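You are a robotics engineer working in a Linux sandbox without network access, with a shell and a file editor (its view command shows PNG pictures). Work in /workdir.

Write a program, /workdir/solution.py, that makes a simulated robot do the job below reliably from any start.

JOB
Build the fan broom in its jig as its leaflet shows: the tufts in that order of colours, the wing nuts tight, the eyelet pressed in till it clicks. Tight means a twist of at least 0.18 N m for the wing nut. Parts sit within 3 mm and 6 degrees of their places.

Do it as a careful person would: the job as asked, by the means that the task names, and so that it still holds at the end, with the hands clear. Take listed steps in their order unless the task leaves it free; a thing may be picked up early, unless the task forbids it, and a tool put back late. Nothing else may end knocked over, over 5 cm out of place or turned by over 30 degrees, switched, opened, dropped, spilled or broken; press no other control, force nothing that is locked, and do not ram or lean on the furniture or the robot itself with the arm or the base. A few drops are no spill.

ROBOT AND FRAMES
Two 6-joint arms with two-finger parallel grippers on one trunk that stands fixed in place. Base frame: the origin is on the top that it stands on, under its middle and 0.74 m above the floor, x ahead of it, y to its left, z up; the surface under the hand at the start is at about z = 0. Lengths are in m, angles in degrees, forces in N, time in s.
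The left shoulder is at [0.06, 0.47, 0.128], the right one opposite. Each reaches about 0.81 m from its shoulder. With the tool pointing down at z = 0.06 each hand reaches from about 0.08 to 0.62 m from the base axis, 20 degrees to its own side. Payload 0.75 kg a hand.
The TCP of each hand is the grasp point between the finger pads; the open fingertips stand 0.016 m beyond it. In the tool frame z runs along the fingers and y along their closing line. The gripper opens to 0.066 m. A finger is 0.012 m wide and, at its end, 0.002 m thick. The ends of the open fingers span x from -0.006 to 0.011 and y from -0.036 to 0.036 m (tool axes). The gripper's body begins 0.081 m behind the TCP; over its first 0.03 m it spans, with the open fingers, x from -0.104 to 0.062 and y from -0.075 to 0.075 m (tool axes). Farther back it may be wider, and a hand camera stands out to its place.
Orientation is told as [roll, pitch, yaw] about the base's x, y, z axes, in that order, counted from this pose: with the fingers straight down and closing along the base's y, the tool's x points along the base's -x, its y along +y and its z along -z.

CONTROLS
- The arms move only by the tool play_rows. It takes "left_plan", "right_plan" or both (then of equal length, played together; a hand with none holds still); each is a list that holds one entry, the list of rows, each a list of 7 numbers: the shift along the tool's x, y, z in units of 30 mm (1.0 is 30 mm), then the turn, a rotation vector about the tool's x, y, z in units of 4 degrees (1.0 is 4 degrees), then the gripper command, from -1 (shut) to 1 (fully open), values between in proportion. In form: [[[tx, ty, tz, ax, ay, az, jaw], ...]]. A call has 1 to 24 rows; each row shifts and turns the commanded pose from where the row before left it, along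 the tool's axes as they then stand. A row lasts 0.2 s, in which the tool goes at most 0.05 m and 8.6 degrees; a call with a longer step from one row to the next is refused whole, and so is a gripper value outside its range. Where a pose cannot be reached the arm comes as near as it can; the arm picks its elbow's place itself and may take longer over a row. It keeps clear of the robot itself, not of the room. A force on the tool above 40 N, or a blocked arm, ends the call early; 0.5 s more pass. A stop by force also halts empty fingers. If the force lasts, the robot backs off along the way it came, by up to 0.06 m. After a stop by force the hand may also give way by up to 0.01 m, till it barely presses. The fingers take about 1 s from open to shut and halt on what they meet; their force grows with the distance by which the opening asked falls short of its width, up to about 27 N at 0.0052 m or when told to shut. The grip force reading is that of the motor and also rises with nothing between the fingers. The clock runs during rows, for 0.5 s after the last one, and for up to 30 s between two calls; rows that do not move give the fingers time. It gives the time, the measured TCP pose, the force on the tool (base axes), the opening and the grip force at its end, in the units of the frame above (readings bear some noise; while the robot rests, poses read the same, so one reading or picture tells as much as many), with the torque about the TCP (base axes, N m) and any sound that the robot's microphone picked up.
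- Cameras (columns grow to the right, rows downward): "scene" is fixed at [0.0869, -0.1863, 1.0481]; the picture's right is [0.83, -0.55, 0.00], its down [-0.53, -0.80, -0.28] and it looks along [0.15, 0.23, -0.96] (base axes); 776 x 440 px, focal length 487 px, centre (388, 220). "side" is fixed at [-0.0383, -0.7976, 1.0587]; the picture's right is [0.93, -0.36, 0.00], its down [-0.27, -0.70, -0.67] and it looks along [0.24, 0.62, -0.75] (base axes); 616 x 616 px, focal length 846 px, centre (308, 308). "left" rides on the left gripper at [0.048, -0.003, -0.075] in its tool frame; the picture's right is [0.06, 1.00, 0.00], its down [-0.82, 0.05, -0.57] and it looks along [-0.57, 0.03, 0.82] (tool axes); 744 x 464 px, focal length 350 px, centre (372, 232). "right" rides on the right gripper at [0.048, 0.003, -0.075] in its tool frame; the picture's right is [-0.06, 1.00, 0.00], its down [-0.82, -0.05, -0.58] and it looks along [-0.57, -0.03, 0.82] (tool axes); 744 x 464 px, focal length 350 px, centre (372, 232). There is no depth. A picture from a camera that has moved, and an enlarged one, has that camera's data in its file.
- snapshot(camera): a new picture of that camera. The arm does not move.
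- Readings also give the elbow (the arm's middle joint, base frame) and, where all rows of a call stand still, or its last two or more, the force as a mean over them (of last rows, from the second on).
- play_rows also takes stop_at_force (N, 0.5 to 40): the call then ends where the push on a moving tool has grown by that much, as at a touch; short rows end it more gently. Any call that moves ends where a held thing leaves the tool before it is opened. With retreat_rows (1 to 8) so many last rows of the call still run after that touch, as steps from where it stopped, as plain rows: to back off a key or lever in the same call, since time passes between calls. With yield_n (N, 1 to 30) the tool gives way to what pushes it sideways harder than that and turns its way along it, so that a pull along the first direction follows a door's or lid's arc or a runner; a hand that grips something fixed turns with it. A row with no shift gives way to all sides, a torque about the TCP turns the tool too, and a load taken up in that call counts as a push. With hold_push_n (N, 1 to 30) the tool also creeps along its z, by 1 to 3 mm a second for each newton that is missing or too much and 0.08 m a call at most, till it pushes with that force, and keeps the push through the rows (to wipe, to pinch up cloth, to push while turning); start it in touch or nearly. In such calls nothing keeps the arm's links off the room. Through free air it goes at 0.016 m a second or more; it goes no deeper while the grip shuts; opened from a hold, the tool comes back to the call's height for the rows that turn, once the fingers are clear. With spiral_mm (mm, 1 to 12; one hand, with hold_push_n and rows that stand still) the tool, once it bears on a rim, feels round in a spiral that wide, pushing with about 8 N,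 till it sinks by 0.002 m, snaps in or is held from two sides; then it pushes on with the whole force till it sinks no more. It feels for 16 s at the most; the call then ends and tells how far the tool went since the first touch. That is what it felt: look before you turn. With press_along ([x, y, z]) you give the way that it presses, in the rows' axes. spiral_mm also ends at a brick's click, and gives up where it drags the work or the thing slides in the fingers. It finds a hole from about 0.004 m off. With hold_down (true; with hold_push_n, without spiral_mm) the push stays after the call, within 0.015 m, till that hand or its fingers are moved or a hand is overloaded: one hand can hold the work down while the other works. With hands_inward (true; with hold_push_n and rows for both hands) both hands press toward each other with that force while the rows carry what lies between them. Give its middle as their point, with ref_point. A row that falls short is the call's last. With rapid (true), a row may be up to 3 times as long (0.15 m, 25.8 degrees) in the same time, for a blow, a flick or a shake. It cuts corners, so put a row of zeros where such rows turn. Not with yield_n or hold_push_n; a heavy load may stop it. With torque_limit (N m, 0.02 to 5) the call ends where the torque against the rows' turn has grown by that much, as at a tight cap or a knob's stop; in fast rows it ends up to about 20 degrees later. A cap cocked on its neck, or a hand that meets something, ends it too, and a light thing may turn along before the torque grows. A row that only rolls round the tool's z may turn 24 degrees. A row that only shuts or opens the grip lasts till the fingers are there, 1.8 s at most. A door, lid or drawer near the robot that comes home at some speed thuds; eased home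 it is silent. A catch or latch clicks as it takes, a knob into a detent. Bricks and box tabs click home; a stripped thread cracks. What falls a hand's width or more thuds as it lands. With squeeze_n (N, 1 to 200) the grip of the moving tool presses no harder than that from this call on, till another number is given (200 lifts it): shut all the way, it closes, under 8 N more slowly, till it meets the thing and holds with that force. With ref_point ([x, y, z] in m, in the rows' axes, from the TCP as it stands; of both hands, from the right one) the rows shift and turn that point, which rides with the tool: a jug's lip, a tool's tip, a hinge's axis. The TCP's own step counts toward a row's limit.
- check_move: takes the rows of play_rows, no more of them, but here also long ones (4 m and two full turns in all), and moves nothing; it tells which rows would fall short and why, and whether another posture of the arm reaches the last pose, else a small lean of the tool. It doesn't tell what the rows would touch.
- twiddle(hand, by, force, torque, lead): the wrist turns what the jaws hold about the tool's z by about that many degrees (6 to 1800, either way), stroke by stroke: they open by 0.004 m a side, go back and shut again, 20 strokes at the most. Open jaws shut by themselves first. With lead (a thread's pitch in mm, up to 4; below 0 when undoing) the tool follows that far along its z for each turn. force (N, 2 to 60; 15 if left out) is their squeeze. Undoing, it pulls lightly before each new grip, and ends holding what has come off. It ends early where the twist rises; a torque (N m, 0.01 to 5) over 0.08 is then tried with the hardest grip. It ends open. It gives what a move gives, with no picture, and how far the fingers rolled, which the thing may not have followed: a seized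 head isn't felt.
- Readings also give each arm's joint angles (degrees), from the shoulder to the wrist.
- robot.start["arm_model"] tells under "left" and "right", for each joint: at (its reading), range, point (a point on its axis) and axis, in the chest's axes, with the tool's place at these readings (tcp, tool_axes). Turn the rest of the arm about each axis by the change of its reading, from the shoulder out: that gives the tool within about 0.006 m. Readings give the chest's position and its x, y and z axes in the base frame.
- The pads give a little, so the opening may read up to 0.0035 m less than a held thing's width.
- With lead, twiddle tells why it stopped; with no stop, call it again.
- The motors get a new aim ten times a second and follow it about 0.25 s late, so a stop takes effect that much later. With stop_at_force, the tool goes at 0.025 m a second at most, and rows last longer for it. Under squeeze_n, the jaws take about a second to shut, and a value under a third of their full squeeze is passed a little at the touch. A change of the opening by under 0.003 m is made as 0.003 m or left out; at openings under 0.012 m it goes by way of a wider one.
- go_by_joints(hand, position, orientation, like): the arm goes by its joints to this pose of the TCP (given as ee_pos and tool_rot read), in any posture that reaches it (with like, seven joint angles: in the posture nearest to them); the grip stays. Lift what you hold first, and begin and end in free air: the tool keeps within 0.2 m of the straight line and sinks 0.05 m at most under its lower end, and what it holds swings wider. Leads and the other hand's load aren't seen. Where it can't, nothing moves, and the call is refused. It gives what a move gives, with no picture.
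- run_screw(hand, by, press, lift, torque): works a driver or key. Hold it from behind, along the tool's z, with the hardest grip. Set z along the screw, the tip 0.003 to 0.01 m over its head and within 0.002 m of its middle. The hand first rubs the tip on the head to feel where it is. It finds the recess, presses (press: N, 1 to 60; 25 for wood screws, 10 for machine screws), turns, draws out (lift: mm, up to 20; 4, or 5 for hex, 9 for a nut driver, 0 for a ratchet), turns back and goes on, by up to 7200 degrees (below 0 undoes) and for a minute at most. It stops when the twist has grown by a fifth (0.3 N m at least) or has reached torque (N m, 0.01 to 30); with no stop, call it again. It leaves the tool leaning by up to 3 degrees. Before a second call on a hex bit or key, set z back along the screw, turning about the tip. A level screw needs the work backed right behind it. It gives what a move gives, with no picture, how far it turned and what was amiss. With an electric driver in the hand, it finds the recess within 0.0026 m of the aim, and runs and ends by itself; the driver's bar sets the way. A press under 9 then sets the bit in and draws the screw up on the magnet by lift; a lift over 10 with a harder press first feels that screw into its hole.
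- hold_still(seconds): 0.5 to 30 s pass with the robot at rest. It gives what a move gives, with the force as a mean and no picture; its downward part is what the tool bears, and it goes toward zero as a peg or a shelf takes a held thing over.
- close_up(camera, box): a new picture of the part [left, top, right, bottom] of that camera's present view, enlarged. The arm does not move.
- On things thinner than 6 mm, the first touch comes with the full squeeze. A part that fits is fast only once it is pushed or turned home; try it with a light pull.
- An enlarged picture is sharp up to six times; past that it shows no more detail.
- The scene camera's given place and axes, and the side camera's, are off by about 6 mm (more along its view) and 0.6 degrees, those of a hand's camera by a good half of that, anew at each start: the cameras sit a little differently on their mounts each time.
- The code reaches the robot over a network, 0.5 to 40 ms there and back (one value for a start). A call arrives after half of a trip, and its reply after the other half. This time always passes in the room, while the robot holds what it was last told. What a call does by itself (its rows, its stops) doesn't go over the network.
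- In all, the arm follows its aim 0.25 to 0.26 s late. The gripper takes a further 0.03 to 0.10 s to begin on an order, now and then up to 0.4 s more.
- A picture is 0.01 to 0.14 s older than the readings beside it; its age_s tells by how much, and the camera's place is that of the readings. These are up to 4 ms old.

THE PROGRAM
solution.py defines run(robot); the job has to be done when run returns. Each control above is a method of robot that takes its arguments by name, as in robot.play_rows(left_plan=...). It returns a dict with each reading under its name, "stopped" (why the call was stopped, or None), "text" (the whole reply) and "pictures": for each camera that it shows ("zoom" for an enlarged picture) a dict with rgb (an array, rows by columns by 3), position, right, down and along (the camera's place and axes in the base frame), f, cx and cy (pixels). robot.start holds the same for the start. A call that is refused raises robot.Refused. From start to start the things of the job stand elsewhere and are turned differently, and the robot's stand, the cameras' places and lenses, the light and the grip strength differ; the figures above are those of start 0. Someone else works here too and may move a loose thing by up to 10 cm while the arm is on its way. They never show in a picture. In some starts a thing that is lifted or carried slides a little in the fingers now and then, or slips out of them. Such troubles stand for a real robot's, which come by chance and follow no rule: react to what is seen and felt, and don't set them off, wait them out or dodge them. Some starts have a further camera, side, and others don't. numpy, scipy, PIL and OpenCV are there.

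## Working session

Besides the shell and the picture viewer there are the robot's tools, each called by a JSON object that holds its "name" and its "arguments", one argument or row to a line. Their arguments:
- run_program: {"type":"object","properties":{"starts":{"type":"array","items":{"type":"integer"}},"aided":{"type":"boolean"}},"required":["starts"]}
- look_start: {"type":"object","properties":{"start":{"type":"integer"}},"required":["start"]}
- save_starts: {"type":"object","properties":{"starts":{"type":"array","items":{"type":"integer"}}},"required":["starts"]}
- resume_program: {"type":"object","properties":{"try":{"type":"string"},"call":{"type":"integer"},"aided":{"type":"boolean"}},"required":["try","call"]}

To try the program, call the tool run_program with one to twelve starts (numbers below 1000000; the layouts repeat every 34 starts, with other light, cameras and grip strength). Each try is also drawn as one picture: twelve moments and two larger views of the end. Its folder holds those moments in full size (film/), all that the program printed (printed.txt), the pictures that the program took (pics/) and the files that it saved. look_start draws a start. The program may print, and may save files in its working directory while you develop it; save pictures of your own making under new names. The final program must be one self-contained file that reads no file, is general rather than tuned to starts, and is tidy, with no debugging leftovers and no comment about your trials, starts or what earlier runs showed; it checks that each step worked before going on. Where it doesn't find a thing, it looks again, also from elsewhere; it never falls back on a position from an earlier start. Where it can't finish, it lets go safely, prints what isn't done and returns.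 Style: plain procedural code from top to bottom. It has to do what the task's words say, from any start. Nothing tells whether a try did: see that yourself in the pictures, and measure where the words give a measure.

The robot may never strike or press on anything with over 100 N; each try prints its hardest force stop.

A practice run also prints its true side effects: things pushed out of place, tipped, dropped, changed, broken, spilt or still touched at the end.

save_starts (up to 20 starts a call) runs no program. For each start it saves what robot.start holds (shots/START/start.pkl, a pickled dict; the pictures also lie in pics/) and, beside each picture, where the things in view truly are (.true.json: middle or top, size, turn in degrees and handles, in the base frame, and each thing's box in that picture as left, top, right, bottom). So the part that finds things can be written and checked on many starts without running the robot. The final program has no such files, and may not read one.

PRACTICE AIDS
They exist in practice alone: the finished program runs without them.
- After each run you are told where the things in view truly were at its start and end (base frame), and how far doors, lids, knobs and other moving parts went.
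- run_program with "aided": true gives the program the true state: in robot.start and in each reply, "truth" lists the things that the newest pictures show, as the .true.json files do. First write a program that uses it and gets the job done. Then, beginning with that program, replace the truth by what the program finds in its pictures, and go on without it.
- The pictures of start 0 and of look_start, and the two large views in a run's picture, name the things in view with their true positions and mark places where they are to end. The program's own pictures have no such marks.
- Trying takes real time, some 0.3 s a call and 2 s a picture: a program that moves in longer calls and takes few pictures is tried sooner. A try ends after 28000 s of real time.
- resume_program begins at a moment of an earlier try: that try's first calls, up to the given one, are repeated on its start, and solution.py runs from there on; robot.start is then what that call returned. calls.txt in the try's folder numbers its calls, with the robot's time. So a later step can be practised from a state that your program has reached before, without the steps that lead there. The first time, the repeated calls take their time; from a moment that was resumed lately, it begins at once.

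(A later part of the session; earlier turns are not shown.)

```bash
cd /workdir; cat src/f_search.py src/g_plan.py
```

```text
# ---------------------------------------------------------------- recognising the parts

SHAPES = {'clamp': clamp_solids, 'washer': washer_solids, 'nut': nut_solids, 'eyelet': eyelet_solids}
MIDDLE = {'tuft': (0, 31, 0), 'clamp': (0, 101, 4.5), 'washer': (0, 0, 1.3), 'nut': (0, 0, 10), 'eyelet': (0, 0, 14)}
METAL = ('washer', 'nut', 'eyelet')
# The ways a part can rest on a level face, each with the span of headings over which it looks different.
RESTS = {'tuft': [(shift(0, -31, 7), 360)], 'clamp': [(shift(0, -101), 360)], 'washer': [(np.eye(4), 1)],
         'nut': [(np.eye(4), 180), (shift(0, 10, 7) @ turn('x', 90), 360)],
         'eyelet': [(np.eye(4), 1), (shift(0, 14, 11.5) @ turn('x', 90), 360), (shift(z=21) @ turn('x', 180), 1)]}


def make_part(kind, colour=None, seat=None):
    solids = tuft_solids(colour) if kind == 'tuft' else SHAPES[kind]()
    model = make_model(solids, *{'tuft': (2, DULL, .5), 'clamp': (3, DULL)}.get(kind, [1]))
    pieces = {'tuft': [corners for corners, _ in solids], 'clamp': arc(73, 129, 54, 0, 9, 4)}.get(kind, [model['corners']])
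    return dict(kind=kind, colour=colour, solids=solids, model=model, pieces=pieces, seat=seat,
                pose=None, last=None, done=False)


def middle_of(part, pose=None):
    return apply(part['pose'] if pose is None else pose, MIDDLE[part['kind']])


def alike(part, pose):
    """The poses in which the part looks the same as in this one."""
    step = {'washer': 15, 'eyelet': 15, 'nut': 180}.get(part['kind'], 360)
    return [pose @ turn('z', angle) for angle in range(0, 360, step)]


def hulls(parts):
    return [faces(apply(part['pose'], piece)) for part in parts if part['pose'] is not None for piece in part['pieces']]


def floors(point, radius):
    """The heights of the level faces within this radius of a point, the highest first."""
    clamps = [part for part in PARTS if part['done'] and part['kind'] == 'clamp']
    levels = [(CLAMP_TOP, hulls(clamps))] * len(clamps)
    levels += [(z, [solid for solid in ROOM['fittings'] if solid_top(solid) > z - 1]) for z in (HANDLE_TOP, 12)]
    return [z for z, solids in levels if distance(solids, np.array([(*point[:2], z - 1)]))[0] < radius] + [0]


def solid_top(solid):
    return -solid[solid[:, 2].argmax(), 3]


def on_level(pic, pixels, height):
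    """Where the rays through these pixels meet the level plane at this height."""
    rays = np.c_[(pixels - pic['centre']) / pic['f'], np.ones(len(pixels))] @ pic['pose'][:3, :3].T
    return pic['pose'][:3, 3] + rays * (height - pic['pose'][2, 3]) / rays[:, 2:]


def edge_field(rgb, seen, softness):
    """Each cell's edge as a complex number: up to 1 long, at twice the angle of the edge's normal."""
    down, across = np.gradient(np.log(cv2.GaussianBlur(rgb, (0, 0), .6) + 12), axis=(0, 1))
    field = ((across + 1j * down) ** 2).sum(2)
    return field / (np.abs(field) + softness ** 2) * cv2.erode(seen.astype(np.uint8), np.ones((3, 3)))


def standouts(pic, area, height):
    """Small grey things with edges in many directions, the plainest first."""
    rgb, seen, places = top_view(pic, area, height, 2)
    field = edge_field(rgb, seen, .08) * likeness(cv2.GaussianBlur(rgb, (0, 0), 1), STEEL, .12)
    size, real, imaginary = (cv2.GaussianBlur(np.float32(a), (0, 0), 4) for a in (np.abs(field), field.real, field.imag))
    score = size - np.hypot(real, imaginary)
    peaks = (score == cv2.dilate(score, np.ones((13, 13)))) & (score > .08)
    return places[peaks][np.argsort(-score[peaks])]


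def spot_metal(pic, part, point, radius):
    """The best match of a metal part's outline near this point, as (score, pose)."""
    best, whole = (0., None), dict(pic, free=np.ones_like(pic['free']))
    span, size = radius + 28, 2 * radius + 1
    for floor in floors(point, radius + 12):
        x, y, z = on_level(pic, project(pic, point[None])[0], floor + 8)[0]
        field = edge_field(*top_view(pic, (x - span, x + span + .5, y - span, y + span + .5), z, 1)[:2], .04)
        for pose in (flat(x, y, yaw, floor) @ rest for rest, yaws in RESTS[part['kind']] for yaw in range(0, yaws, 10)):
            points, normals, _ = outline(part['model'], whole, pose)
            if len(points) > 10:
                pixels = project(pic, points, pose)[0]
                at, ahead = (on_level(pic, p, z) @ (1, 1j, 0) - x - 1j * y for p in (pixels, pixels + normals[:, ::-1] * (1, -1)))
                columns, rows = (np.clip(a.round(), -28, 28).astype(int) + 28 for a in (at.real, at.imag))
                weights = -np.exp(-2j * np.angle(ahead - at)) / len(points)
                score = sum((field[v:v + size, u:u + size] * w).real for u, v, w in zip(columns, rows, weights))
                v, u = np.unravel_index(score.argmax(), score.shape)
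                if score[v, u] > best[0] and floors((x + u - radius, y + v - radius), 7)[0] == floor:
                    best = score[v, u], shift(u - radius, v - radius) @ pose
    return best


def spot_coloured(pic, part, area, floor=0):
    """Matches of a tuft's binding or of the clamp by their colour, as (score, pose), the best first."""
    colour, rest, cell = part['solids'][0][1], RESTS[part['kind']][0][0], 2.5
    coloured = [corners for corners, material in part['solids'] if material == colour]
    radius = norm(apply(rest, np.vstack(coloured))[:, :2], axis=1).max() + 14
    rgb, seen, places = top_view(pic, np.add(area, np.array([-1, 1, -1, 1]) * radius), floor + 8, cell)

    def stencil(yaw):
        inner = paint(coloured, turn('z', yaw) @ rest, radius, cell)
        around = cv2.dilate(inner, np.ones((9, 9))) - cv2.dilate(inner, np.ones((3, 3)))
        inner = cv2.erode(inner, np.ones((2, 2)))
        return [inner / inner.sum() - around / around.sum()]

    score, yaws = best_matches([np.where(seen, likeness(rgb, colour, .17), .35)], stencil, range(0, 360, 5))
    score *= ((places[..., :2] >= area[::2]) & (places[..., :2] <= area[1::2])).all(2)
    while score.max() > .35:
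        peak = np.unravel_index(score.argmax(), score.shape)
        poses = [flat(*places[peak][:2], yaws[peak] + flip, floor) @ rest for flip in (0, 180)]
        yield score[peak], max(poses, key=lambda pose: straw_at(pic, pose)) if part['kind'] == 'tuft' else poses[0]
        score[norm(places - places[peak], axis=2) < radius] = 0


def straw_at(pic, pose):
    """How much the picture looks like straw, in colour and grain, where a tuft in this pose has its straw."""
    x, y = np.meshgrid(np.arange(-12, 12.1, .75), np.arange(64, 110, 1.5))
    pixels = project(pic, np.stack([x, y, np.full(x.shape, 3.)], -1), pose)[0]
    seen = cv2.erode(in_view(pic, pixels).astype(np.uint8), np.ones((3, 3))) > 0
    if (seen & (np.abs(x) < 4)).sum() < 30:
        return .6
    rgb = sample(pic['rgb'], np.clip(pixels, -9, 9999))
    along, across = np.minimum(np.abs(np.gradient(np.log(rgb.mean(2) + 12))), .15)
    return 20 * (across - along)[seen].mean() + likeness(rgb, STRAW, .08)[seen & (np.abs(x) < 4)].mean()


def fit_part(pic, part, guess, doubt, tilt=1., height=2.5):
    """A part's pose fitted to the picture, and the share of its outline that fits."""
    middle = middle_of(part, guess)
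    reaches = np.array((2, 1.2, .6, .3, 0)) * doubt * pic['f'] / project(pic, middle)[1]
    pose, share, count, _ = fit_model(part['model'], pic, guess, (doubt, doubt, height, tilt, tilt, 2 * doubt), reaches,
                                      shift(*middle))
    return pose, share * (count > 20)


def fit_coloured(pic, part, guess, **doubts):
    """The pose of a tuft or the clamp that lies about where it is guessed, or None."""
    area = np.repeat(middle_of(part, guess)[:2], 2) + (-20, 20, -20, 20)
    spots = spot_coloured(pic, part, area, (guess @ inv(RESTS[part['kind']][0][0]))[2, 3])
    fits = (fit_part(pic, part, pose, 4, **doubts) for pose in [pose for _, pose in itertools.islice(spots, 1)] + [guess])
    return next((pose for pose, share in fits if share > .5), None)


def levelled(part, pose):
    """The pose with the height and lean of the rest that it is near, if it is near one."""
    floor = floors(middle_of(part, pose), 7)[0]
    for (rest, _), same in itertools.product(RESTS[part['kind']], alike(part, pose)):
        place = same @ inv(rest)
        if place[2, 2] > .991 and abs(place[2, 3] - floor) < 5:
            return flat(*(middle_of(part, pose)[:2]), heading(place), floor) @ rest
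    return pose


def is_dark(pic, part, pose):
    """Whether the part is much darker than what lies around it, as the eyelet is."""
    corners, middle = apply(pose, part['model']['corners']), middle_of(part, pose)
    inner, outer = (sample(pic['rgb'], project(pic, points[None])[0]).mean(2)
                    for points in (middle + (corners - middle) * .8, np.c_[circle(32, middle[:2], 32), np.zeros(32)]))
    return np.median(inner) < .5 * np.median(outer)


def recognise(pic, point, radius, parts):
    """Which of these metal parts is near this point, as (score, kind, pose); a score under 1 means none."""
    best = (0., None, None)
    for kind, part in {part['kind']: part for part in parts}.items():
        score, pose = spot_metal(pic, part, point, radius)
        if score > .3 and is_dark(pic, part, pose) == (kind == 'eyelet'):
            pose, share = fit_part(pic, part, pose, 2)
            best = max(best, (score + share - .15 * (kind == 'washer'), kind, pose), key=lambda match: match[0])
    return best


# ---------------------------------------------------------------- searching the table

def table_cells():
    """Points of the table top where a part can lie."""
    x, y = np.meshgrid(np.arange(-90, ROOM['jig'][0, 3] + 380, 20.), ROOM['jig'][1, 3] + np.arange(-535, 710, 20.))
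    cells = np.c_[x.ravel(), y.ravel(), np.full(x.size, 9.)]
    reached = np.min([norm(cells[:, :2] - shoulder(hand)[:2], axis=1) for hand in HANDS], 0) < 740
    return cells[reached & (distance(ROOM['tall'], cells) > 0)]


def in_sight(lens, points, solids):
    """Which points the camera sees well, from above and past these solids."""
    pixels, depth = project(lens, points)
    rays = lens['pose'][:3, 3] - points
    good = in_view(lens, pixels) & (depth > 20) & (norm(rays[:, :2], axis=1) < 1.2 * rays[:, 2])
    for share in (0, .05, .12, .25, .5):
        good[good] = distance(solids, points[good] + rays[good] * share) > 0
    return good


def scan(camera, cells):
    """Take a picture and enter the missing parts that it shows among these cells."""
    pic = take(camera)
    screens = ROOM['tall'] + [faces(arm_hull(hand)) for hand in HANDS if hand != camera]
    shown = in_sight(pic, cells, screens)
    if not shown.any():
        return
    area = np.c_[cells[shown, :2].min(0) - 15, cells[shown, :2].max(0) + 15].ravel()

    def is_new(point, kind):
        known = hulls(part for part in PARTS if not part['done'] or kind == part['kind'])
        return (norm(cells[:, :2] - point[:2], axis=1).min() < 25 and in_sight(pic, point[None], screens)[0]
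                and sum(norm(point[:2] - place[:2]) < 12 for what, place in ROOM['mistakes'] if what == kind) <= (camera in HANDS)
                and (not known or distance(known, point[None])[0] > 2))

    def enter(score, kind, pose):
        for part in missing(kind)[:1]:
            if score > 1.05 and is_new(middle_of(part, pose), kind):
                part['pose'] = levelled(part, pose)

    for part in sorted(missing('clamp', 'tuft'), key=lambda part: part['kind']):
        part['pose'] = next((pose for score, pose in spot_coloured(pic, part, area)
                             if score > .5 and is_new(middle_of(part, pose), part['kind'])), None)
    closes, doubtful = [], []
    for point in [point for point in standouts(pic, area, 9) if is_new(point, None)][:40]:
        if missing(*METAL) and is_new(point, None):
            around = point + prism(circle(32, corners=4), 0, 0)
            if not any(in_view(close, project(close, around)[0]).all() for close in closes):
                closes.append(take_close(camera, around, 8))
            close = max(closes, key=lambda close: in_view(close, project(close, around)[0]).sum())
            doubtful.append(recognise(close, point, 14, missing(*METAL)))
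            if doubtful[-1][0] > 1.4:
                enter(*doubtful.pop())
    for match in sorted(doubtful, key=lambda match: -match[0]):
        enter(*match)


def missing(*kinds):
    return [part for part in PARTS if part['pose'] is None and part['kind'] in kinds]


def sweep(cells, height):
    """Bring a hand's camera over these cells, view by view; gives that hand each time."""
    views = []
    for hand in HANDS:
        lens = dict(CAMERA[hand], pose=ARM[hand]['mount'], free=CAMERA[hand]['free'].copy())
        hide_fingers(lens, np.eye(4), FULL_OPEN)
        lens['free'] = cv2.erode(lens['free'], np.ones((61, 61)), borderValue=0)
        for angle, radius, turned, pitch in itertools.product(range(-60, 125, 15), (220, 320, 420, 500), (0, 90, -90), (0, 22)):
            pose = flat(*shoulder(hand)[:2], angle * SIGN[hand], height) @ shift(radius) @ pointing(turned, pitch)
            if is_free(hand, pose, 25):
                views.append((hand, pose, in_sight(dict(lens, pose=pose @ ARM[hand]['mount']), cells, ROOM['tall'])))
    left, chosen = np.ones(len(cells), bool), []
    while views:
        hand, pose, seen = max(views, key=lambda view: (view[2] & left).sum())
        if (seen & left).sum() < 4:
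            break
        left &= ~seen
        chosen.append((hand, pose))
    for hand in sorted(HANDS, key=lambda hand: (hand == 'left') != bool(missing('tuft'))):
        for pose in [pose for who, pose in chosen if who == hand]:
            ARM[hand]['jaw'] = FULL_OPEN
            take_turn(hand)
            travel(hand, pose)
            yield hand


def cameras(near):
    """Ever new views of the table as (camera, cells): around a point first, then from the fixed cameras, then all over."""
    cells = table_cells()
    if near is not None:
        around = cells[norm(cells[:, :2] - near[:2], axis=1) < 135]
        yield from ((hand, around) for hand in sweep(around, 170))
    cells = cells[distance(ROOM['low'][1:], cells) > 0]
    for hand in HANDS:
        park(hand)
    yield from ((camera, cells) for camera in ROOM['fixed'])
    yield from ((hand, cells) for hand in sweep(cells, 260))


def search(parts, near=None):
    """Look till these parts are found."""
    for camera, cells in cameras(near):
        scan(camera, cells)
        if all(part['pose'] is not None for part in parts):
            return True
    ROOM['mistakes'] = []
    return False


# ---------------------------------------------------------------- choosing holds and resting places

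DETOUR = 4.


def grip(point, depth, width, spare, yaw, pitch, roll=0, cost=0., seats=True, frame=np.eye(4)):
    """A way to hold a part: the tool's pose on it, with the fingertips so deep beyond the point they press on."""
    return dict(pose=shift(*point) @ frame @ pointing(yaw, pitch, roll) @ shift(-TIP[0], 0, depth - TIP[2]), depth=depth,
                width=width, opening=min(FULL_OPEN, width + 2 * spare), cost=cost + (roll / 12) ** 2, seats=seats)


HOLDS = {
    'tuft': [grip((0, along, 0), depth, 13.8, spare, yaw, pitch, roll, cost + 1.5 * (yaw > 0), along > 40)
             for along, depth, spare, cost in ((48, 3.5, 5.5, 0), (54, 2.5, 2.5, 4), (12, 2.5, 2.5, 6), (70, 2.5, 2.5, 12))
             for yaw in (90, -90) for pitch in range(-30, 31, 10) for roll in (-16, -8, 0, 8, 16)],
    'clamp': [grip((*polar(101, angle), 4.5), 2.5, 56, 5, yaw - angle, pitch, cost=abs(angle) / 4)
              for angle in (0, -20, 20) for yaw in (0, 180) for pitch in range(-18, 19, 6)],
    'washer': [grip((0, 0, 1.3), 3, 22, 6, 90, pitch, cost=.3 * (pitch < 0)) for pitch in range(-24, 41, 8)]
    + [grip((0, 0, 1.3), 1.1, 22, spare, 90, 0, cost=12 - spare) for spare in (6, 2.5)],
    'nut': [grip((0, 0, 5), 2.5, 14, 7, 0, pitch) for pitch in range(-25, 26, 5)]
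    + [grip((0, 0, 16), 3, 36, spare, 90, pitch, cost=7 - spare, seats=False) for spare in (7, 3) for pitch in range(-135, 136, 5)]
    + [grip((0, 0, 9), 2, 12, 9, yaw, pitch, cost=3, seats=False, frame=turn('x', 90)) for yaw in (0, 180) for pitch in range(-30, 31, 10)],
    'eyelet': [grip((0, 0, 17), 3, 23, spare, 90, pitch, cost=6 - spare, seats=abs(pitch) < 45)
               for spare in (6, 2.5) for pitch in [*range(-40, 41, 8), *range(50, 311, 10)]]}
TIPPING = {'nut': 20, 'eyelet': 10}


def obstacles(without):
    """The jig and all the parts but one."""
    return ROOM['fittings'] + hulls(part for part in PARTS if part is not without)


def seated_hulls(parts):
    """The room that these parts will take up in the jig."""
    return hulls(dict(part, pose=ROOM['jig'] @ part['seat']) for part in parts)


def effort(hand, pose, opening, solids):
    """How awkward it is to work at this pose of the tool, and to come and go; infinite where it cannot be done."""
    joints = []
    for stop in (pose, shift(z=28) @ pose, pose @ shift(z=-45)):
        joints.append(joints_for(hand, stop))
        if joints[-1] is None:
            return np.inf
    points = np.vstack([BODY, finger_points(opening)])
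    heights = apply(pose, points[:, :3])[:, 2] - points[:, 3]
    far = min(heights[:len(BODY)].min(), clearance(hand, joints[0], ROOM['tall'], points))
    if heights.min() < .1 or far < 6:
        return np.inf
    room = distance(solids, apply(pose, points[:, :3])) - 1.2 * points[:, 3]
    near = room.min()
    if near < -2 or room[points[:, 2] > TIP[2] - 1].min() < .3:
        return np.inf
    stretch = max(0, 60 - min(q[2] for q in joints)) / 14
    tightness = 3 / (max(near, 0) + .5) + 10 * max(-near, 0) + 20 / far
    return (lean(pose) / 20) ** 2 + stretch ** 2 + tightness + (max(abs(q[5]) for q in joints) / 160) ** 8


def easiest(grasps, poses, solids, bound=np.inf):
    """The cheapest of some (cost, hand, hold) at one of some (cost, pose) of the part, as (cost, hand, hold, pose)."""
    best = (bound, None, None, None)
    for cost, hand, hold, *_ in grasps:
        for extra, pose in poses:
            down = -pose[2, :3] @ hold['pose'][:3, 2]
            if down > .5 and cost + extra + 16 * (1 - down) < best[0]:
                total = cost + extra + effort(hand, pose @ hold['pose'], hold['opening'], solids)
                best = (total, hand, hold, pose) if total < best[0] else best
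    return best


def usable(holds, poses, solids):
    """Each hand and hold that can be used at one of these poses of the part, as (cost, hand, hold, pose), easiest first."""
    found = [easiest([(hold['cost'], hand, hold)], [(0, pose) for pose in poses], solids) for hand in HANDS for hold in holds]
    return sorted((grasp for grasp in found if grasp[1]), key=lambda grasp: grasp[0])


def is_in_the_way(part):
    """Whether the parts that go in before this one would hem it in."""
    before = seated_hulls(itertools.takewhile(lambda other: other is not part, PARTS))
    if part['pose'] is None or not before or distance(before, middle_of(part)[None])[0] > 150:
        return False
    now, later = ([grasp[0] for grasp in usable(HOLDS[part['kind']], alike(part, part['pose']), solids)] + [99]
                  for solids in (obstacles(part), obstacles(part) + before))
    return later[0] > now[0] + 1.5


def resting_places(part, hands, near, solids):
    """Poses in which the part can be put down on the table, free of all else and handy for these hands."""
    cells, solids = table_cells(), solids + ROOM['tall']
    room = distance(solids, cells)
    reach = np.array([norm(cells[:, :2] - shoulder(hand)[:2], axis=1) for hand in hands])
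    cost = (np.maximum(reach - 470, 0) + np.maximum(280 - reach, 0)).sum(0) / 30 + norm(cells - near, axis=1) / 200
    cost = np.where((room > 30) & (cells[:, 0] > 40), cost + 250 / np.maximum(room, 1), np.inf)
    spots = 0
    while cost.min() < np.inf and spots < 12:
        spot, poses = cells[cost.argmin()], []
        for rest, span in RESTS[part['kind']][:2]:
            footprint = (np.argwhere(paint([corners for corners, _ in part['solids']], rest, 180, 6))[:, ::-1] - 30) * 6.
            places = [flat(*spot[:2], yaw) for yaw in range(0, span, 20)]
            poses += [place @ rest for place in places
                      if distance(solids, apply(place, np.c_[footprint, np.full(len(footprint), 5)])).min() > 10]
        cost[norm(cells - spot, axis=1) < (45 if poses else 5)] = np.inf
        spots += bool(poses)
        yield from poses


def releases(part, rest):
    """The (cost, pose) in which the part can be let go so that it comes to this rest."""
    most = TIPPING.get(part['kind'], 0) * (lean(rest) < 1)
    return [((tip / 8) ** 2, shift(z=7 * np.sin(np.radians(abs(tip)))) @ pose @ turn('x', tip))
            for tip in sorted(range(-most, most + 1, 5), key=abs) for pose in alike(part, rest)]


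def plan(part, seats, aside=False):
    """The next move of a part, straight to a seat or to a rest from which that is easier.

    Gives the hand, the hold, the part's pose as that hold counts it, the pose to bring it to, and whether that is a seat.
    """
    solids, holds = obstacles(part), HOLDS[part['kind']]
    takes = usable(holds, alike(part, part['pose']), solids)
    gives = usable([hold for hold in holds if hold['seats']], seats, solids)
    if not takes or not gives:
        raise Trouble(f'no hold on the {part["kind"]} is within reach')
    best = min(((take[0] + give[0] - take[2]['cost'], *take[1:], give[3], True) for take in takes for give in gives
                if take[1] == give[1] and take[2] is give[2] and not aside), key=lambda move: move[0], default=(np.inf,))
    least = DETOUR + takes[0][0] + gives[0][0]
    later = solids + seated_hulls(PARTS)
    for rest in resting_places(part, {takes[0][1], gives[0][1]}, middle_of(part), later) if best[0] > least + 2 else ():
        bound = best[0] - DETOUR - takes[0][0]
        onward = easiest(gives[:24], [(0, pose) for pose in alike(part, rest)], later, min(bound, 90 + lean(rest) / 9))[0]
        cost, hand, hold, release = easiest(takes, releases(part, rest), solids, best[0] - DETOUR - onward)
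        if hand and onward < bound:
            start = next(take[3] for take in takes if take[1] == hand and take[2] is hold)
            best = DETOUR + onward + cost, hand, hold, start, release, False
    if best[0] == np.inf:
        raise Trouble(f'no way was found to carry the {part["kind"]}')
    ROOM['plan cost'] = best[0]
    return best[1:]
```

```bash
cd /workdir; cat src/h_handle.py src/i_finish.py
```

```text
# ---------------------------------------------------------------- picking up and putting down

# How high over its seat a part begins to go in, how high it is let go, and how well it has to be lined up.
SEATING = {'tuft': (14., .5, 1.2), 'clamp': (21.3, 1.5, .7), 'washer': (12.3, 5.5, .6), 'nut': (4., -.5, .6), 'eyelet': (10.5, 0., .6)}


def name(part):
    return {BLUE: 'blue ', YELLOW: 'yellow ', RED: 'red ', GREEN: 'green ', None: ''}[part['colour']] + part['kind']


def offset(part, pose, other):
    """How far the part's middle lies off between two of its poses, and how far it is turned."""
    return norm(middle_of(part, pose) - middle_of(part, other)), norm(untwist(inv(pose) @ other)[3:])


def close_look(hand, part, pose, margin):
    return take_close(hand, apply(pose, part['model']['points']), margin)


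def forget(part, reason):
    """Note that the part is not where it was thought to be."""
    part.update(last=middle_of(part), pose=None, done=False)
    raise Trouble(f'the {name(part)} {reason}')


def find_again(hand, part):
    """Look for the part about where it should lie."""
    pic, middle = close_look(hand, part, part['pose'], 22), middle_of(part)
    if part['kind'] in METAL:
        score, _, pose = recognise(pic, middle, 16, [part])
        pose = pose if score > .9 else None
    else:
        pose = fit_coloured(pic, part, part['pose'])
    if pose is None:
        ROOM['mistakes'].append((part['kind'], middle))
        forget(part, 'was not where it had been seen')
    part['pose'] = min(alike(part, levelled(part, pose)), key=lambda same: offset(part, same, part['pose'])[1])


def pick(hand, part, hold):
    """Take hold of the part and lift it; tells whether it lay as planned."""
    arm, planned = ARM[hand], part['pose']
    take_turn(hand)
    arm['jaw'] = FULL_OPEN
    travel(hand, planned @ hold['pose'] @ shift(z=-45))
    find_again(hand, part)
    moved = max(offset(part, planned, part['pose']))
    before, now = (effort(hand, pose @ hold['pose'], hold['opening'], obstacles(part)) for pose in (planned, part['pose']))
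    if moved > 14 or (moved > 2 and now > before + 3):
        return False
    arm['jaw'] = min(FULL_OPEN, hold['opening'] + 14)
    go(hand, part['pose'] @ hold['pose'] @ shift(z=-20), 20, 1.5)
    pose, share = fit_part(close_look(hand, part, part['pose'], 8), part, part['pose'], 2)
    if share < .4:
        forget(part, 'was gone when the hand came down')
    jaws(hand, hold['opening'])
    goal = shift(z=-1.5 * (hold['depth'] < 1.5)) @ pose @ hold['pose']
    slide(hand, goal @ shift(z=-3), 5)
    settle(hand, goal, .8, 4)
    jaws(hand, 0)
    if not hold['width'] - 5 < arm['width'] < hold['width'] + 3:
        back_off(hand, hold['opening'])
        raise Trouble(f'the fingers missed the {name(part)}')
    held = inv(tool(hand)) @ pose
    arm.update(part=part, hold=hold)
    note_held(hand, shift(y=-apply(held @ hold['pose'], TIP)[1]) @ held)
    slide(hand, shift(z=20) @ tool(hand), 7)
    look_in_hand(hand)
    return True


def note_held(hand, held):
    corners = apply(held, np.vstack(ARM[hand]['part']['pieces'])[::2])
    ARM[hand].update(held=held, load=np.c_[corners, np.zeros(len(corners))])


def is_holding(hand):
    return ARM[hand]['part'] is not None and ARM[hand]['width'] > ARM[hand]['hold']['width'] - 6


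def look_in_hand(hand):
    """See how the part sits in the fingers; it may have slid."""
    arm, part = ARM[hand], ARM[hand]['part']
    if not is_holding(hand):
        raise Trouble(f'the {name(part)} slipped out of the fingers')
    pic = close_look(hand, part, tool(hand) @ arm['held'], 10)
    note_held(hand, inv(pic['tool']) @ track(pic, part, pic['tool'] @ arm['held'], pic['tool'] @ shift(TIP[0], 0, TIP[2] - arm['hold']['depth'])))


def track(pic, part, known, pinch):
    """The pose of a held part, which can only have slid and turned about the pinch; the known one if the picture is unclear."""
    reaches = np.array((3, 1.5, .7, 0) if part['kind'] in METAL else (9, 6, 3, 0)) * pic['f'] / 100
    expected, best = max(len(outline(part['model'], pic, known)[0]), 25), (.3, known)
    for x, z, angle in itertools.product((0, -5, 5), (0, 4), (0, -15, 15, -35, 35)):
        guess = pinch @ shift(x, 0, z) @ turn('y', angle) @ inv(pinch) @ known
        pose, share, count, _ = fit_model(part['model'], pic, guess, (3, .5, 1.5, 1.5, 6, 2), reaches, pinch)
        best = max(best, (min(share, count / expected) - .12 * bool(x or z or angle), pose), key=lambda fit: fit[0])
        if best[0] > .62:
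            break
    return best[1]


def back_off(hand, opening):
    """Let go and draw the hand back."""
    jaws(hand, opening)
    ARM[hand].update(load=np.zeros((0, 4)), part=None)
    pose = tool(hand)
    path = straight(hand, pose, pose @ shift(z=-45), 10) or raised(hand, pose)
    if path:
        glide(hand, path)
    jaws(hand, FULL_OPEN)


def put_down(hand, release):
    """Set the held part down on the table in this pose."""
    arm, part = ARM[hand], ARM[hand]['part']
    travel(hand, shift(z=15) @ release @ inv(arm['held']))
    look_in_hand(hand)
    goal = shift(z=-.5) @ release @ inv(arm['held'])
    slide(hand, shift(z=4) @ goal, 4)
    slide(hand, goal, 2)
    part['pose'] = tool(hand) @ arm['held']
    back_off(hand, arm['hold']['opening'])
    find_again(hand, part)


def put_aside(hand):
    """Put what the hand holds down at the handiest free place."""
    arm, part = ARM[hand], ARM[hand]['part']
    solids = obstacles(part)
    poses = [release for rest in resting_places(part, [hand], tool(hand)[:3, 3], solids + seated_hulls(PARTS))
             for release in releases(part, rest)]
    for held in (arm['held'], inv(arm['hold']['pose'])):
        release = easiest([(0, hand, dict(arm['hold'], pose=inv(held)))], poses, solids)[3]
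        if release is not None:
            travel(hand, shift(z=15) @ release @ inv(held))
            slide(hand, release @ inv(held), 3)
            break
    part['pose'] = tool(hand) @ arm['held']
    back_off(hand, arm['hold']['opening'])


def recover():
    """After a trouble, put down what a hand still holds, or note where it fell."""
    for hand in HANDS:
        arm, part = ARM[hand], ARM[hand]['part']
        if part is not None:
            jaws(hand, 0)
            if is_holding(hand):
                put_aside(hand)
            else:
                part.update(last=middle_of(part, tool(hand) @ arm['held']), pose=None)
                arm.update(load=np.zeros((0, 4)), part=None)


# ---------------------------------------------------------------- fitting the parts into the jig

def look_at_seat(hand, seat, guess):
    """The jig's pose as the hand's camera has it, about this seat."""
    pic, part = take(hand), ARM[hand]['part']
    for piece in part['pieces'] if part else ():
        hide(pic, pic['tool'] @ ARM[hand]['held'], piece, 5)
    pose, share = fit_model(ROOM['model'], pic, guess, (3, 3, 2, .5, .5, .5), (14, 8, 4, 3), guess @ shift(*seat[:3, 3]))[:2]
    return pose if share > .4 else guess


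def measure_play(hand, jig):
    """How far the stock, which has play in the jig, has carried the held part's seat off its place."""
    part, model = ARM[hand]['part'], ROOM['model']
    marks = np.isin(model['owners'], (BROWN, STEEL, HOLE)) & (model['points'][:, 2] > 25)
    if part['kind'] in METAL:
        marks &= (norm(model['points'][:, :2] - part['seat'][:2, 3], axis=1) < 7) & (model['points'][:, 2] > part['seat'][2, 3] - 6)
    marks = dict(model, points=model['points'][marks], tangents=model['tangents'][marks])
    pic = take_close(hand, apply(jig, marks['points']), 8)
    for piece in part['pieces']:
        hide(pic, pic['tool'] @ ARM[hand]['held'], piece, 5)
    reaches = np.array((2.5, 1.2, .6, 0)) * pic['f'] / 120
    pose, share, count, _ = fit_model(marks, pic, jig, (1.5, 1.5, .3, .05, .05, .05 if part['kind'] in METAL else .7),
                                      reaches, jig @ shift(*middle_of(part, part['seat'])))
    return inv(jig) @ pose if share > .5 else np.eye(4)


def line_up(hand, seat, jig, height, tolerance):
    """Bring the held part this high over a seat, by sight; gives the jig's pose as last seen."""
    arm, part = ARM[hand], ARM[hand]['part']
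    marks = np.array({'tuft': [(0, 0, 0), (0, 35, 0)], 'clamp': [(*stud, 0) for stud in STUDS]}.get(part['kind'], [(0, 0, 0)]))
    for _ in range(6):
        go(hand, shift(z=height) @ jig @ seat @ inv(arm['held']), 8, .7 * tolerance)
        look_in_hand(hand)
        jig = look_at_seat(hand, seat, jig)
        miss = apply(tool(hand) @ arm['held'], marks) - apply(shift(z=height) @ jig @ seat, marks)
        if norm(miss[:, :2], axis=1).max() < tolerance and abs(miss[:, 2].mean()) < 1.5:
            break
    return jig


def lower(hand, place, height):
    """Lower the held part to this height over a place; tells whether it went that far."""
    arm, part = ARM[hand], ARM[hand]['part']
    goal = shift(z=height) @ place
    slide(hand, goal @ inv(arm['held']), 2.5)
    if (middle_of(part, tool(hand) @ arm['held']) - middle_of(part, goal))[2] > 1.2:
        slide(hand, goal @ inv(arm['held']))
    look_in_hand(hand)
    now = tool(hand) @ arm['held']
    return (middle_of(part, now) - middle_of(part, goal))[2] < 2.3 and lean(now) < 12


def insert(hand, planned):
    """Bring the held part to its seat, in about the planned pose, and let go there; tells whether it sits."""
    arm, part = ARM[hand], ARM[hand]['part']
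    entry, release, tolerance = SEATING[part['kind']]
    seat = shift(z=-release) @ inv(ROOM['jig']) @ planned
    above = shift(z=entry + 12) @ ROOM['jig'] @ seat @ inv(arm['held'])
    beside = shift(*-np.r_[above[:2, 0], 0] * 24) @ above
    travel(hand, beside if part['kind'] in METAL and joints_for(hand, beside) is not None else above)
    look_in_hand(hand)
    jig = look_at_seat(hand, seat, ROOM['jig'])
    seat = measure_play(hand, jig) @ seat
    short = seat @ shift(y=4) if part['kind'] == 'tuft' else seat
    for _ in range(4):
        jig = line_up(hand, short, jig, entry + 1.5, tolerance)
        if all(lower(hand, jig @ short, height) for height in sorted({max(entry - 5, release), release}, reverse=True)):
            break
        slide(hand, shift(z=entry + 5 - (inv(jig @ seat) @ tool(hand) @ arm['held'])[2, 3]) @ tool(hand), 4)
    else:
        raise Trouble(f'the {name(part)} would not go in')
    if part['kind'] == 'tuft':
        slide(hand, shift(z=release) @ jig @ seat @ shift(y=-3) @ inv(arm['held']), 2)
    part['pose'] = jig @ seat
    back_off(hand, min(arm['hold']['opening'], arm['hold']['width'] + 11))
    return check_seat(hand, part, seat, jig)


def check_seat(hand, part, seat, jig):
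    """See whether the part sits in its seat, and if so make it a part of the jig."""
    jig = look_at_seat(hand, seat, jig)
    if part['kind'] in METAL:
        pose, share = fit_part(close_look(hand, part, jig @ seat, 6), part, jig @ seat, 1.5, 2)
        pose = pose if share > .35 else None
    else:
        pose = fit_coloured(close_look(hand, part, jig @ seat, 15), part, jig @ seat, height=.7)
    if pose is None:
        forget(part, 'was not seen in its seat')
    off, turned = offset(part, pose, jig @ seat)
    part['pose'] = ROOM['jig'] @ inv(jig) @ pose
    part['done'] = off < 2.8 and lean(pose) < 6 if part['kind'] in METAL else off < 2.2 and turned < 4
    rebuild_jig()
    return part['done']


def rebuild_jig():
    """The jig's model with the parts that sit in it."""
    solids = jig_solids()
    for part in (part for part in PARTS if part['done']):
        if part['kind'] == 'clamp':
            solids += [(apply(part['seat'], corners), material) for corners, material in part['solids']]
        else:
            solids += [(apply(inv(ROOM['jig']) @ part['pose'], piece), UNSURE) for piece in part['pieces']]
    ROOM['model'] = make_model(solids, 3)


def bring(part, aside=False):
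    """One move of a part, to its seat or to a better place on the table; tells whether that was all that is needed."""
    if part['pose'] is None and not search([part], part['last']):
        raise Trouble(f'the {name(part)} was not found')
    release = shift(z=SEATING[part['kind']][1]) @ ROOM['jig'] @ part['seat']
    seats = [release @ turn('z', angle) for angle in range(0, 360, 15 if part['kind'] in METAL else 360)]
    hand, hold, part['pose'], goal, seating = plan(part, seats, aside)
    if not pick(hand, part, hold):
        return False
    if seating:
        return insert(hand, goal)
    put_down(hand, goal)
    return aside


# ---------------------------------------------------------------- tightening the nuts and pressing the eyelet home

NUT_START, NUT_HOME = 51., 45.3
FORK, FORK_OPEN = 22., 50.
STROKE_END = 110.


def wrist_angle(hand):
    return SIGN[hand] * ARM[hand]['q'][5]


def over(hand, point, leaning):
    """The tool with the middle of its axis at a point, leaning towards its shoulder, the wrist at its middle."""
    return shift(*point) @ pointing(bearing(hand, point), -leaning)


def working_lean(point):
    """The hand that reaches a point most nearly from straight above, and how far it has to lean."""
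    for leaning in range(0, 31, 2):
        for hand in sorted(HANDS, key=lambda hand: norm(point[:2] - shoulder(hand)[:2])):
            q = joints_for(hand, over(hand, point, leaning) @ shift(z=-TIP[2] - 30))
            if q is not None and q[2] > 40:
                return hand, leaning
    raise Trouble('no hand reaches a nut from above')


def look_at_nut(hand, part, stud):
    """The nut's pose on its stud as the hand's camera has it, and its height over the jig."""
    jig = look_at_seat(hand, stud, ROOM['jig'])
    pic = close_look(hand, part, jig @ stud @ shift(z=NUT_HOME + 3), 12)
    fits = [fit_part(pic, part, jig @ stud @ flat(0, 0, yaw, z), 1.5) for z in (NUT_START, NUT_HOME) for yaw in range(0, 180, 20)]
    pose, share = max(fits, key=lambda fit: fit[1])
    if share < .4:
        forget(part, 'was not seen on its stud')
    part['pose'] = ROOM['jig'] @ inv(jig) @ pose
    return pose, (inv(jig) @ pose)[2, 3]


def feels_tight(hand, centre):
    """Turn slowly, with both fingers on the wings, till the twist is reached twice at the same place."""
    stops = []
    while len(stops) < 5:
        roll(hand, -12)
        settle(hand, centre @ turn('z', wrist_angle(hand) - SIGN[hand] * joints_for(hand, centre)[5]) @ shift(-2.5), .8, 3)
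        if 'torque' not in (roll(hand, min(50, STROKE_END + 55 - wrist_angle(hand)), 2.1, torque_limit=.27) or ''):
            return False
        stops.append(wrist_angle(hand))
        if len(stops) > 1 and abs(stops[-1] - stops[-2]) < 6:
            return True
    return False


def tighten(part):
    """Spin a nut down with the fingers as a fork beside its wings, and make it tight; tells whether it is."""
    stud = shift(*part['seat'][:2, 3])
    hand, leaning = working_lean(apply(ROOM['jig'] @ stud, (0, 0, 53)))
    height = 60 + leaning / 10
    take_turn(hand)
    ARM[hand]['jaw'] = FULL_OPEN
    travel(hand, over(hand, apply(ROOM['jig'] @ stud, (0, 0, height)), leaning) @ shift(z=7 - TIP[2] - 30))
    pose, foot = look_at_nut(hand, part, stud)
    centre = over(hand, apply(pose, (0, 0, height - foot)), leaning) @ shift(z=7 - TIP[2])

    def rolled(angle):
        return centre @ turn('z', angle - SIGN[hand] * joints_for(hand, centre)[5])

    along = wrap(heading(inv(rolled(0)) @ pose) + 10, 180) - 10
    ARM[hand]['jaw'] = FORK_OPEN
    slide(hand, rolled(along) @ shift(z=-30))
    go(hand, rolled(along), 6, .7)
    tight = False
    for stroke in range(24):
        jaws(hand, FORK)
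        if ARM[hand]['width'] > FORK + 3:
            jaws(hand, FORK_OPEN)
            roll(hand, -60 if wrist_angle(hand) > -100 else 60)
            continue
        gentle = stroke > 2 * (foot - NUT_HOME) - 4
        stop = roll(hand, STROKE_END - wrist_angle(hand), 9 if gentle else 20, torque_limit=.1)
        tight = 'torque' in (stop or '') and feels_tight(hand, centre)
        roll(hand, -20)
        jaws(hand, FORK_OPEN)
        if tight:
            break
        roll(hand, -180 if wrist_angle(hand) > 15 else -1)
        if stop:
            settle(hand, rolled(wrist_angle(hand)), .8, 3)
    back_off(hand, FORK_OPEN)
    return look_at_nut(hand, part, stud)[1] < NUT_HOME + 1.8 and tight


def press_home(part):
    """Press on the eyelet's head with the fingertips till it clicks; tells whether it did."""
    if 'snap' in ROOM['heard'] or 'click' in ROOM['heard']:
        return True
    hand, leaning = working_lean(apply(part['pose'], (0, 0, 21)))
    arm, touching = ARM[hand], shift(-TIP[0], 0, -TIP[2])
    take_turn(hand)
    arm['jaw'] = FULL_OPEN
    travel(hand, over(hand, apply(part['pose'], (0, 0, 21)), leaning) @ touching @ shift(z=-25))
    pose, share = fit_part(close_look(hand, part, part['pose'], 8), part, part['pose'], 2)
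    if share < .35:
        forget(part, 'was not seen in its hole')
    top = over(hand, apply(pose, (0, 0, 21)), leaning) @ touching
    jaws(hand, 14)
    go(hand, top @ shift(z=-2), 8, .6)
    call('play_rows', **{hand + '_plan': [[[0., 0., 0., 0., 0., 0., arm['jaw'] / 33 - 1]] * 14]}, hold_push_n=30)
    resync(hand)
    for depth in (14, 18, 23):
        if 'snap' not in ROOM['heard'] and 'click' not in ROOM['heard']:
            play(hand, [arm['sent'] @ shift(z=depth)], depth / 3)
            resync(hand)
    back_off(hand, 14)
    return 'snap' in ROOM['heard'] or 'click' in ROOM['heard']


# ---------------------------------------------------------------- the job

TUFTS = ((0, BLUE), (-1, YELLOW), (1, YELLOW), (-2, RED), (2, RED), (-3, GREEN), (3, GREEN))


def list_parts():
    """The parts in the leaflet's order, each with its seat in the jig."""
    parts = [make_part('tuft', colour, turn('z', -slot * SLOT_PITCH) @ shift(0, 95, 27)) for slot, colour in TUFTS]
    parts.append(make_part('clamp', seat=shift(z=FAN_TOP)))
    parts += [make_part(kind, seat=shift(*stud, z)) for kind, z in (('washer', CLAMP_TOP), ('nut', NUT_START)) for stud in STUDS]
    return parts + [make_part('eyelet', seat=shift(*EYE_HOLE, 19.5))]


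def fit_in(part):
    """Seat a part if it does not sit yet, and make it fast if it needs that; tells whether it is finished."""
    if not part['done']:
        ROOM['heard'] = ''
        if not bring(part):
            return False
    return {'nut': tighten, 'eyelet': press_home}.get(part['kind'], bool)(part)


def keep_trying(step, part, tries):
    """Repeat a step till it has worked; gives None, or why it did not."""
    reason = f'the {name(part)} did not go into place'
    for _ in range(tries):
        try:
            recover()
            if step(part):
                return None
        except Trouble as trouble:
            reason = str(trouble)
    return reason


def build():
    """Do the steps in order; gives None, or what is not done and why."""
    search(PARTS)
    for part in PARTS:
        if is_in_the_way(part):
            keep_trying(lambda part: bring(part, aside=True), part, 5)
    for number, part in enumerate(PARTS):
        reason = keep_trying(fit_in, part, 14)
        if reason:
            return ', '.join(name(part) for part in PARTS[number:]) + f' ({reason})'
    return None


def run(robot):
    PARTS[:] = list_parts()
    try:
        set_up(robot)
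        undone = build()
    except Trouble as trouble:
        undone = f'the broom ({trouble})'
    for step in (recover, lambda: park('left'), lambda: park('right')):
        try:
            step()
        except Trouble as trouble:
            print(f'While clearing the hands: {trouble}.')
    print(f'Not done: {undone}.' if undone else 'The broom is built.')
```

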